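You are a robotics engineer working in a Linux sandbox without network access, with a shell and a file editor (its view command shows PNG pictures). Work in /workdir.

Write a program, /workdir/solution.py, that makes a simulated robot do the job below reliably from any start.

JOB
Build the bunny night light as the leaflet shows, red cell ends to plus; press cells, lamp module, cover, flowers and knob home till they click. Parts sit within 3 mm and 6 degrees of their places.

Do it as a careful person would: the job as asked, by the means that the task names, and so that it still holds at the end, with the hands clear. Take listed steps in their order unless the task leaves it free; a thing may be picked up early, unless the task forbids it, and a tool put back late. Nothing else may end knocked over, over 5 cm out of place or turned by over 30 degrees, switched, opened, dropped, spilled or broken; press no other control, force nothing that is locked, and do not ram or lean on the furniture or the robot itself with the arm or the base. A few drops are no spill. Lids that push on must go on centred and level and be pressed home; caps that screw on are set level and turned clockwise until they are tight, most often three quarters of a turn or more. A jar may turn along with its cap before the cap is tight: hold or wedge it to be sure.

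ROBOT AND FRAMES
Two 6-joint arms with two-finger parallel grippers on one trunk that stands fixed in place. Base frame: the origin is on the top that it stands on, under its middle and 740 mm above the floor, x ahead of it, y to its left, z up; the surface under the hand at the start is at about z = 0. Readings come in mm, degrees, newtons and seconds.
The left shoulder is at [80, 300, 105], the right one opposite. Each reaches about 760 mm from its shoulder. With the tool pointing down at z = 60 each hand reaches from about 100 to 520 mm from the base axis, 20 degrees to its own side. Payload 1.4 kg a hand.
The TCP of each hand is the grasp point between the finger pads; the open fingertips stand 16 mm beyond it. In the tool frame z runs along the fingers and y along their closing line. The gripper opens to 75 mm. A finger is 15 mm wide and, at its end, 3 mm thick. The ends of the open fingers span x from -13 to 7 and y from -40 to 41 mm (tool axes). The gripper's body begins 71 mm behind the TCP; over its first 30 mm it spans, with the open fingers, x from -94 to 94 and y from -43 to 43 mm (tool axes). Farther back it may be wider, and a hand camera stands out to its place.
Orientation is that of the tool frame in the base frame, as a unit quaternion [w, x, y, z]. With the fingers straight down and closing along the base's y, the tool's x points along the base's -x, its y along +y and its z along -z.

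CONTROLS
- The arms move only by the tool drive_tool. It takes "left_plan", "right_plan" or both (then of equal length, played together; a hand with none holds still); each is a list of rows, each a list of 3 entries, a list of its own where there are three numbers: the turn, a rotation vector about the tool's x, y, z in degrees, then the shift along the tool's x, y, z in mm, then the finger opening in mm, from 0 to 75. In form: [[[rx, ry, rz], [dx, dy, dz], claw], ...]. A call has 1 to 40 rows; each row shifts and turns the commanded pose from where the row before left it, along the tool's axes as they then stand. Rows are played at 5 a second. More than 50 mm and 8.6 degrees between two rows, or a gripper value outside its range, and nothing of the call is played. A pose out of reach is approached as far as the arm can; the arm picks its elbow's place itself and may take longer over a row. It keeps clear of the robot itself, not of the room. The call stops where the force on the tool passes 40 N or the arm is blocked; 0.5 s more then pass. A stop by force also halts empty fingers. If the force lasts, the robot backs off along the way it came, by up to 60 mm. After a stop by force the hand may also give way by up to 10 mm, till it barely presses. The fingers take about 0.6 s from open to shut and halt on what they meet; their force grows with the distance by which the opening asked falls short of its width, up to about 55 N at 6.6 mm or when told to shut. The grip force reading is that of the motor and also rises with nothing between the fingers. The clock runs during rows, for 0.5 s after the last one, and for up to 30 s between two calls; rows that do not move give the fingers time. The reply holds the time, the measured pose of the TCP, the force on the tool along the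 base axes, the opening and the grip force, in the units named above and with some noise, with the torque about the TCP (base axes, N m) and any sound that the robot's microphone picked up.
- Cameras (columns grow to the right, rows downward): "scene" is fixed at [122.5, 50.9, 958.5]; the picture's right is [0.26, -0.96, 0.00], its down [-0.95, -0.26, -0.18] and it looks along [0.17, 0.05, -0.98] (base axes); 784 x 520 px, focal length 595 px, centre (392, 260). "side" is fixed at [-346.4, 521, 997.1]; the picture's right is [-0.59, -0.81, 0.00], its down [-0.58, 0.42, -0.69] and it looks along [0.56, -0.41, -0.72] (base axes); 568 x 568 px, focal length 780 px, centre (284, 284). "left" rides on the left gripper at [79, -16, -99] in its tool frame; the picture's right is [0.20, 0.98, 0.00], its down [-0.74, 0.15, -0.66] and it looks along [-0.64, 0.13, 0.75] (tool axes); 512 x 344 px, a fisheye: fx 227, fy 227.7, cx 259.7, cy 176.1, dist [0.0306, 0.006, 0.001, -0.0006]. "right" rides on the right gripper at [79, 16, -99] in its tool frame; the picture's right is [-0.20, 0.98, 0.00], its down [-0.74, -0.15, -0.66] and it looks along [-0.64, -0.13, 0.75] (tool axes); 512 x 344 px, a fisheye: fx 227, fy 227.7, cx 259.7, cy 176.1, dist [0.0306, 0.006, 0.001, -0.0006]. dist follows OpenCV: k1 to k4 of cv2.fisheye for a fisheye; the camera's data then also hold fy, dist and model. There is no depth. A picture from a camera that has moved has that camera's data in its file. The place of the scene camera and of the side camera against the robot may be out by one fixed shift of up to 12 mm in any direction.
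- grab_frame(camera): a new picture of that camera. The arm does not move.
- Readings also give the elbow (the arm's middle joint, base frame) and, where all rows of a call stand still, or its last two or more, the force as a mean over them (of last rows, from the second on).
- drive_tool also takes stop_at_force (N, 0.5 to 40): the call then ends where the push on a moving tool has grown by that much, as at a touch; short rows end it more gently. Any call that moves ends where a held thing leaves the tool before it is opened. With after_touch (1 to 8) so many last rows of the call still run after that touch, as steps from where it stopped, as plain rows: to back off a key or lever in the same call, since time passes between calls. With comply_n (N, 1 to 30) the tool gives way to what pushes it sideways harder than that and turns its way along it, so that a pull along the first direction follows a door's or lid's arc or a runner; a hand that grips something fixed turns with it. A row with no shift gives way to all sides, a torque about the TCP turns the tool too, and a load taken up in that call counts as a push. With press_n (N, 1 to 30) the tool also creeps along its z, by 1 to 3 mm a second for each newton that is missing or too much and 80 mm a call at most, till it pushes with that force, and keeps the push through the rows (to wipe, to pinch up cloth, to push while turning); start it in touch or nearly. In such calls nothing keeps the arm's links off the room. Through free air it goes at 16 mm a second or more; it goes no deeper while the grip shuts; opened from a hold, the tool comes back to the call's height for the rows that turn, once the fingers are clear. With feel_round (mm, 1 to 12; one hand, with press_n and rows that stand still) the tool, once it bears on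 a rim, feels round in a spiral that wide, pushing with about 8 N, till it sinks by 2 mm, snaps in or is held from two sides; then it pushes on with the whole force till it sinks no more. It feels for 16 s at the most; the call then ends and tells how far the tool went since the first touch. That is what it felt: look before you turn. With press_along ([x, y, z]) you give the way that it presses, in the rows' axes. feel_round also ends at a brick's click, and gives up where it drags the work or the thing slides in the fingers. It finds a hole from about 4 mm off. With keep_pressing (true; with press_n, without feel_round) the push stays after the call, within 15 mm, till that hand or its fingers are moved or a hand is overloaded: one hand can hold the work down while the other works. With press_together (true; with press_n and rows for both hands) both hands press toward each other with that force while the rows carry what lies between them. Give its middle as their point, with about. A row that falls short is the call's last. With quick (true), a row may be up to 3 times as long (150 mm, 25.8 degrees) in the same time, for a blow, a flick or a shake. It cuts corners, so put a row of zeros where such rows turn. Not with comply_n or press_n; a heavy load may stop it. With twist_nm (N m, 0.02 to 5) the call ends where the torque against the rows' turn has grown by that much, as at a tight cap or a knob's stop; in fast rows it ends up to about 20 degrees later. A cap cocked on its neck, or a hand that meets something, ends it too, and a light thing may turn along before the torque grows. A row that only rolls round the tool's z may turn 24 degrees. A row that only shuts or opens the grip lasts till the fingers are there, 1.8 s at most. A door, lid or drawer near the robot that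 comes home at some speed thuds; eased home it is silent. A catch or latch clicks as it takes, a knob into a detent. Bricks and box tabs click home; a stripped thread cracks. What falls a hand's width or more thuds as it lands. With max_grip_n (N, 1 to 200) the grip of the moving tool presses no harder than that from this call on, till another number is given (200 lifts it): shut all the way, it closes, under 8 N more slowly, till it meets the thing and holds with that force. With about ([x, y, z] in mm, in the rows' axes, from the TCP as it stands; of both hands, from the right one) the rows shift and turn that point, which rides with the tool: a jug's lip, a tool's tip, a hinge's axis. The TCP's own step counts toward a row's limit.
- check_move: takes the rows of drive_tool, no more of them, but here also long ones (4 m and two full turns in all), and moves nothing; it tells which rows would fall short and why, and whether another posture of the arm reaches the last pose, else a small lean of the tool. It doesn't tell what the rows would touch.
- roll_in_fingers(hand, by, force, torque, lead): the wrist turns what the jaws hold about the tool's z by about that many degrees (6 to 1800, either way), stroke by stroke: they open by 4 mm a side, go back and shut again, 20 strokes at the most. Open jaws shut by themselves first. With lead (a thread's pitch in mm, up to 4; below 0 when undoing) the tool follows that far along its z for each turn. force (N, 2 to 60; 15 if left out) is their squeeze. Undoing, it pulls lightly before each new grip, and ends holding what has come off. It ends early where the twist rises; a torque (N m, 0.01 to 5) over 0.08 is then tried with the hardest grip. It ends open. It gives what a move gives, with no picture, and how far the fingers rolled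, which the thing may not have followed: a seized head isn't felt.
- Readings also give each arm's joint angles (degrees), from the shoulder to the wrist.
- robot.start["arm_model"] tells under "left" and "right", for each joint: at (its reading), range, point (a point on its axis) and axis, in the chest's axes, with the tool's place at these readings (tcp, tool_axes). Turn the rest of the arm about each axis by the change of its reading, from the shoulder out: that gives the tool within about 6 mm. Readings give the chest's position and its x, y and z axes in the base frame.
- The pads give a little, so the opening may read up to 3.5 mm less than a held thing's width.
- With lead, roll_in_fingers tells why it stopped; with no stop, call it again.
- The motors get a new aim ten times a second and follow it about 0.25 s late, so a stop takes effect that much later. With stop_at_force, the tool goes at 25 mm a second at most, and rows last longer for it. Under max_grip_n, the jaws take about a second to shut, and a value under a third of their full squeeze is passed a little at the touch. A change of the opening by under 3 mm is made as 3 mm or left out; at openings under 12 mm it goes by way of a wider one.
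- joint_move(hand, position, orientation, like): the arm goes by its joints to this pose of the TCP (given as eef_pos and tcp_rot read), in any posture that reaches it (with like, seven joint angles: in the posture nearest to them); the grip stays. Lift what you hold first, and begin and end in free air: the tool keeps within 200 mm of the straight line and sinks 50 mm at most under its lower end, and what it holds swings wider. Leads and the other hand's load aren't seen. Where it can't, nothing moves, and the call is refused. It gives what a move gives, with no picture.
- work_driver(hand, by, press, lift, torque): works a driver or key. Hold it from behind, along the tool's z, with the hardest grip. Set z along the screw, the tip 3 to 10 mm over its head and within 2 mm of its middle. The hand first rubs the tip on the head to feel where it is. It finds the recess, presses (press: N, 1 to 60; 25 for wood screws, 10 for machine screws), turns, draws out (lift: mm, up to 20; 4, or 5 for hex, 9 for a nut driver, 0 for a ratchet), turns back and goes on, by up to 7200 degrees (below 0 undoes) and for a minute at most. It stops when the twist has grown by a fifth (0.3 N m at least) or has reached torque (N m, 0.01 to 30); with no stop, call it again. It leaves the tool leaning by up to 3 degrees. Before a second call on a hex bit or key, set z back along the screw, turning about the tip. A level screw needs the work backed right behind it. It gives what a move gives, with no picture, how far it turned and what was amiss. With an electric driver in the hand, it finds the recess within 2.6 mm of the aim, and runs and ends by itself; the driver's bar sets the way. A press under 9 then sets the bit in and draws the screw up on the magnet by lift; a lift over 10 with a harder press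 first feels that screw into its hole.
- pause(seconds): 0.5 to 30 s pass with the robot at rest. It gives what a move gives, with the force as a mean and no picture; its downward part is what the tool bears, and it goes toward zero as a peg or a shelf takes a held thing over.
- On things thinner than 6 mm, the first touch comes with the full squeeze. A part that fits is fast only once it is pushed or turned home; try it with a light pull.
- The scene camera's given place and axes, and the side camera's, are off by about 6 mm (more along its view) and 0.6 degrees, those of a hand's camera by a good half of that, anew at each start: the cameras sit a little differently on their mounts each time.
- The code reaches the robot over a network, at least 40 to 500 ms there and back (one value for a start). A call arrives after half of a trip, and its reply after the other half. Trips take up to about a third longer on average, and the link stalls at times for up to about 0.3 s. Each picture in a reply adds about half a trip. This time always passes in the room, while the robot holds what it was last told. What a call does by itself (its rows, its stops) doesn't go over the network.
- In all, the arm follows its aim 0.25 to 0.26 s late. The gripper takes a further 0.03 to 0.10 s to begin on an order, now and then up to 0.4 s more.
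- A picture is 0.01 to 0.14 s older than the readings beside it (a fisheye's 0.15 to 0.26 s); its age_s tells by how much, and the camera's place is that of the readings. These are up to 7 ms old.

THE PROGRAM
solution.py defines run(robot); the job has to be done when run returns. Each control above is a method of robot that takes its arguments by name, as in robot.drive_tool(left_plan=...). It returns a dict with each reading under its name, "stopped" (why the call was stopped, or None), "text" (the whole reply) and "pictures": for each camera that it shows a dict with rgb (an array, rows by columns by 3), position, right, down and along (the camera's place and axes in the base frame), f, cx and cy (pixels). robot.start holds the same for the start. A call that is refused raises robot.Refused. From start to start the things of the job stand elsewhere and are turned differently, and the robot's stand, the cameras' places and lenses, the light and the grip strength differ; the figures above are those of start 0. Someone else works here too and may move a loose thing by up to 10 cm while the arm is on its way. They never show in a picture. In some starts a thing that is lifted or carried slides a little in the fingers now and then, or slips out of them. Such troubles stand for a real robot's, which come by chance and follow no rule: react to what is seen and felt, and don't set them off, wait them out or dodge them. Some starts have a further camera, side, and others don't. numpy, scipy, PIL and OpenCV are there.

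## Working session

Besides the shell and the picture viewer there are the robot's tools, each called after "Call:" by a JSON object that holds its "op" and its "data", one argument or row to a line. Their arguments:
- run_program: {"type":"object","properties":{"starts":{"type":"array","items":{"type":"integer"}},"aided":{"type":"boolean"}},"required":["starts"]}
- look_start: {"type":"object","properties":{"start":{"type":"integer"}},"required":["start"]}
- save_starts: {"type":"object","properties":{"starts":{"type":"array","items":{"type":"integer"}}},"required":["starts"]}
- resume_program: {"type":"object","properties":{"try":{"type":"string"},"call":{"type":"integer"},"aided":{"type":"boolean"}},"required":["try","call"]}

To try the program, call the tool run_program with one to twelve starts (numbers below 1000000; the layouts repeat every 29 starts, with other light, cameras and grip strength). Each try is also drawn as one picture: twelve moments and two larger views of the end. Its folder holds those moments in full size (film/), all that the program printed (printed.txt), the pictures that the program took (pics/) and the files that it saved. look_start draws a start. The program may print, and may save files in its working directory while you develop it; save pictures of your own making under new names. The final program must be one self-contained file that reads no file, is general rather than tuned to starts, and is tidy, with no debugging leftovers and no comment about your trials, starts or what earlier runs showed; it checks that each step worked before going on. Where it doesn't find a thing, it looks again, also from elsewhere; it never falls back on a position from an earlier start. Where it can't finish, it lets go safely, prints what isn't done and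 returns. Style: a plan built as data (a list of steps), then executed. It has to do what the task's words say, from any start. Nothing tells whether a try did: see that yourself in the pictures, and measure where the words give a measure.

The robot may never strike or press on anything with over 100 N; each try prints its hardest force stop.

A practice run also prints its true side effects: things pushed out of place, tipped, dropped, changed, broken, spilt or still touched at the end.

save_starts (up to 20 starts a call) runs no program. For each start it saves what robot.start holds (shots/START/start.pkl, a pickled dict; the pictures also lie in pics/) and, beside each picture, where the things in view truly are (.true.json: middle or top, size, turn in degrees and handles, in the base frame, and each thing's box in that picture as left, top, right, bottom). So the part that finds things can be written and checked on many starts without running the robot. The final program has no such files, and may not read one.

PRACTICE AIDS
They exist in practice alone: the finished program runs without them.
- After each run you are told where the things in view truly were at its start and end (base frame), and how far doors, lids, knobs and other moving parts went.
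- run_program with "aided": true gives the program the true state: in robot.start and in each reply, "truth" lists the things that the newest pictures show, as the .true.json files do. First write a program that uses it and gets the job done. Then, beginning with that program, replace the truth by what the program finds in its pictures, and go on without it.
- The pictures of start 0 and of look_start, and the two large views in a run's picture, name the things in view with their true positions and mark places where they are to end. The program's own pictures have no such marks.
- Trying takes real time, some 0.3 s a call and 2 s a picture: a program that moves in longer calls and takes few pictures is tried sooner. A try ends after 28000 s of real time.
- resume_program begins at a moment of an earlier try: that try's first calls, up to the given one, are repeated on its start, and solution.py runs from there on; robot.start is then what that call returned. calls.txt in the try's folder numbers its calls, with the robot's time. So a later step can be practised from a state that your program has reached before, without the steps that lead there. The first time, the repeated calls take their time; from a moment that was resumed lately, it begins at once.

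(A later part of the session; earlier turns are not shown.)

View /workdir/dev/v.png

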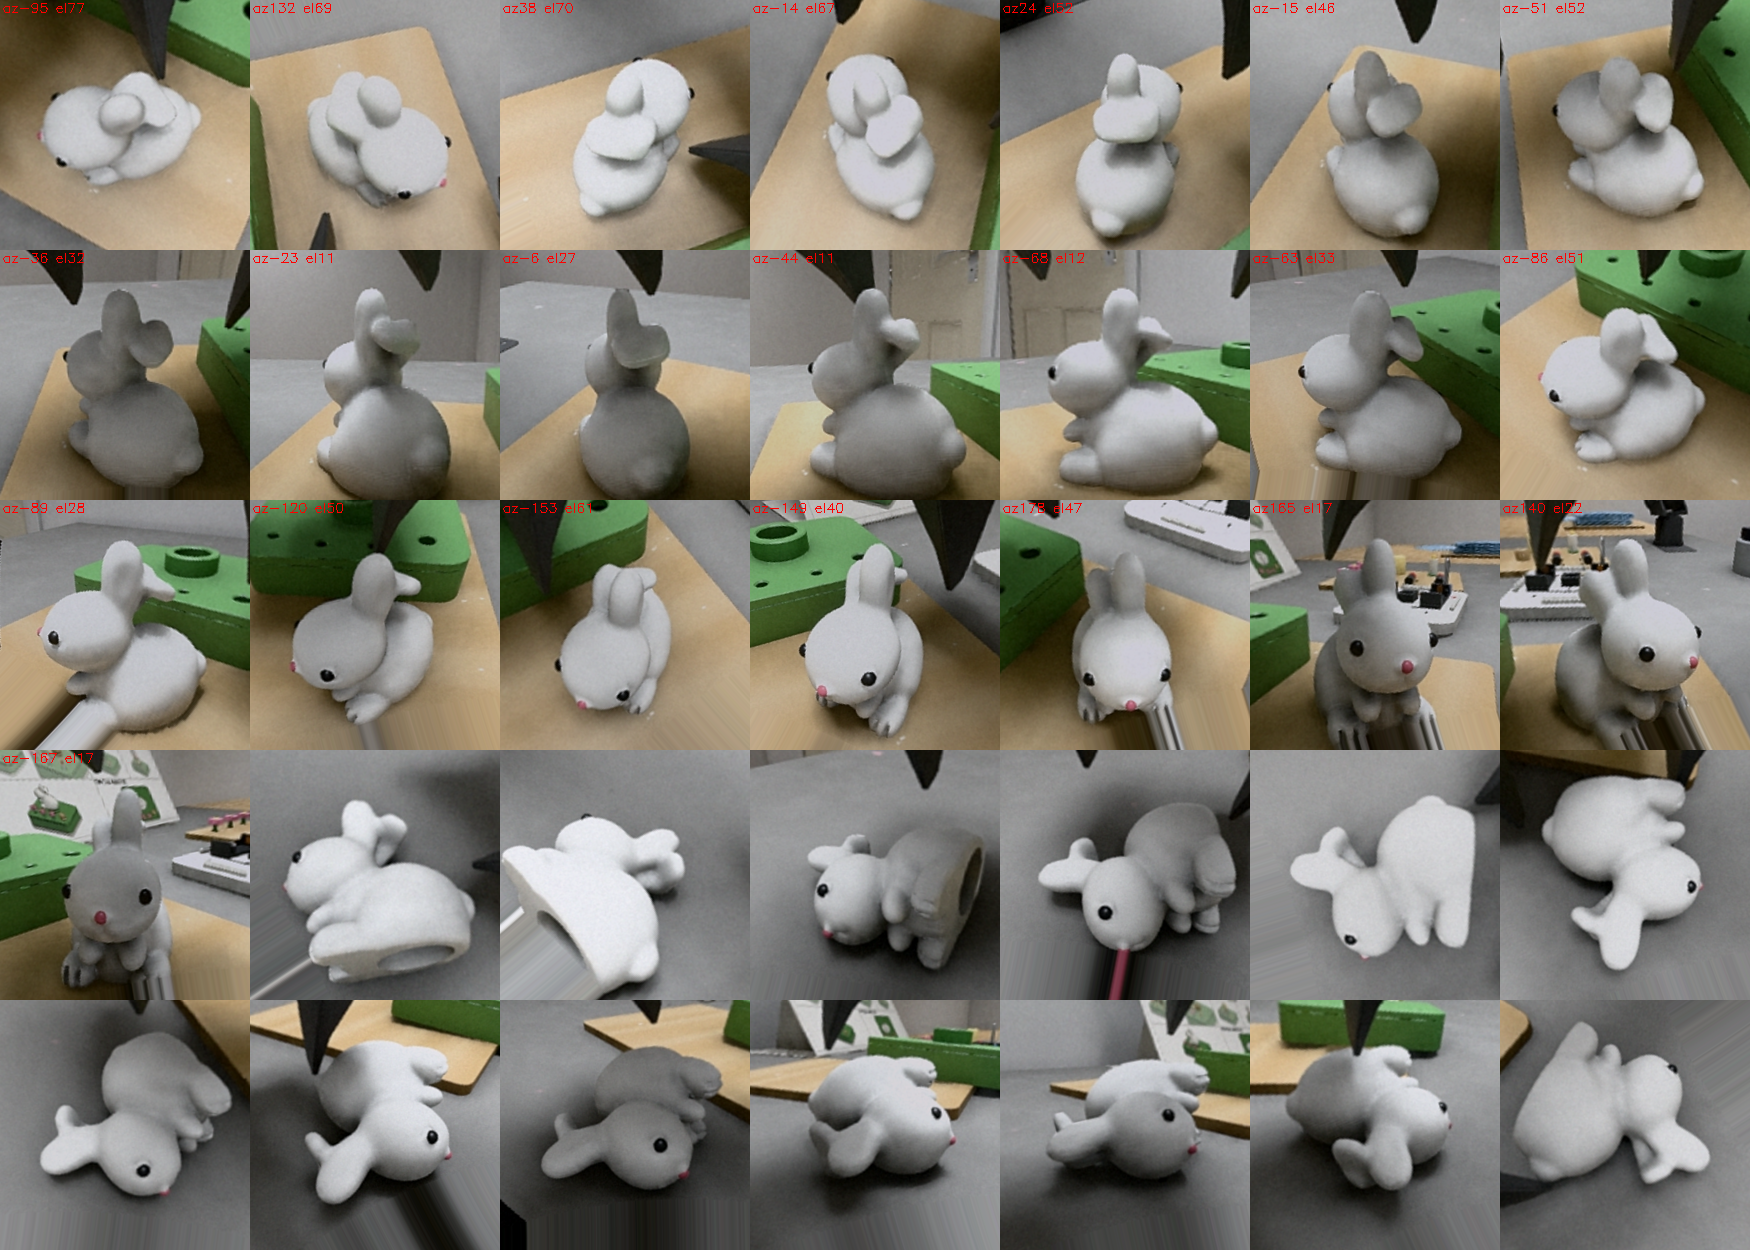

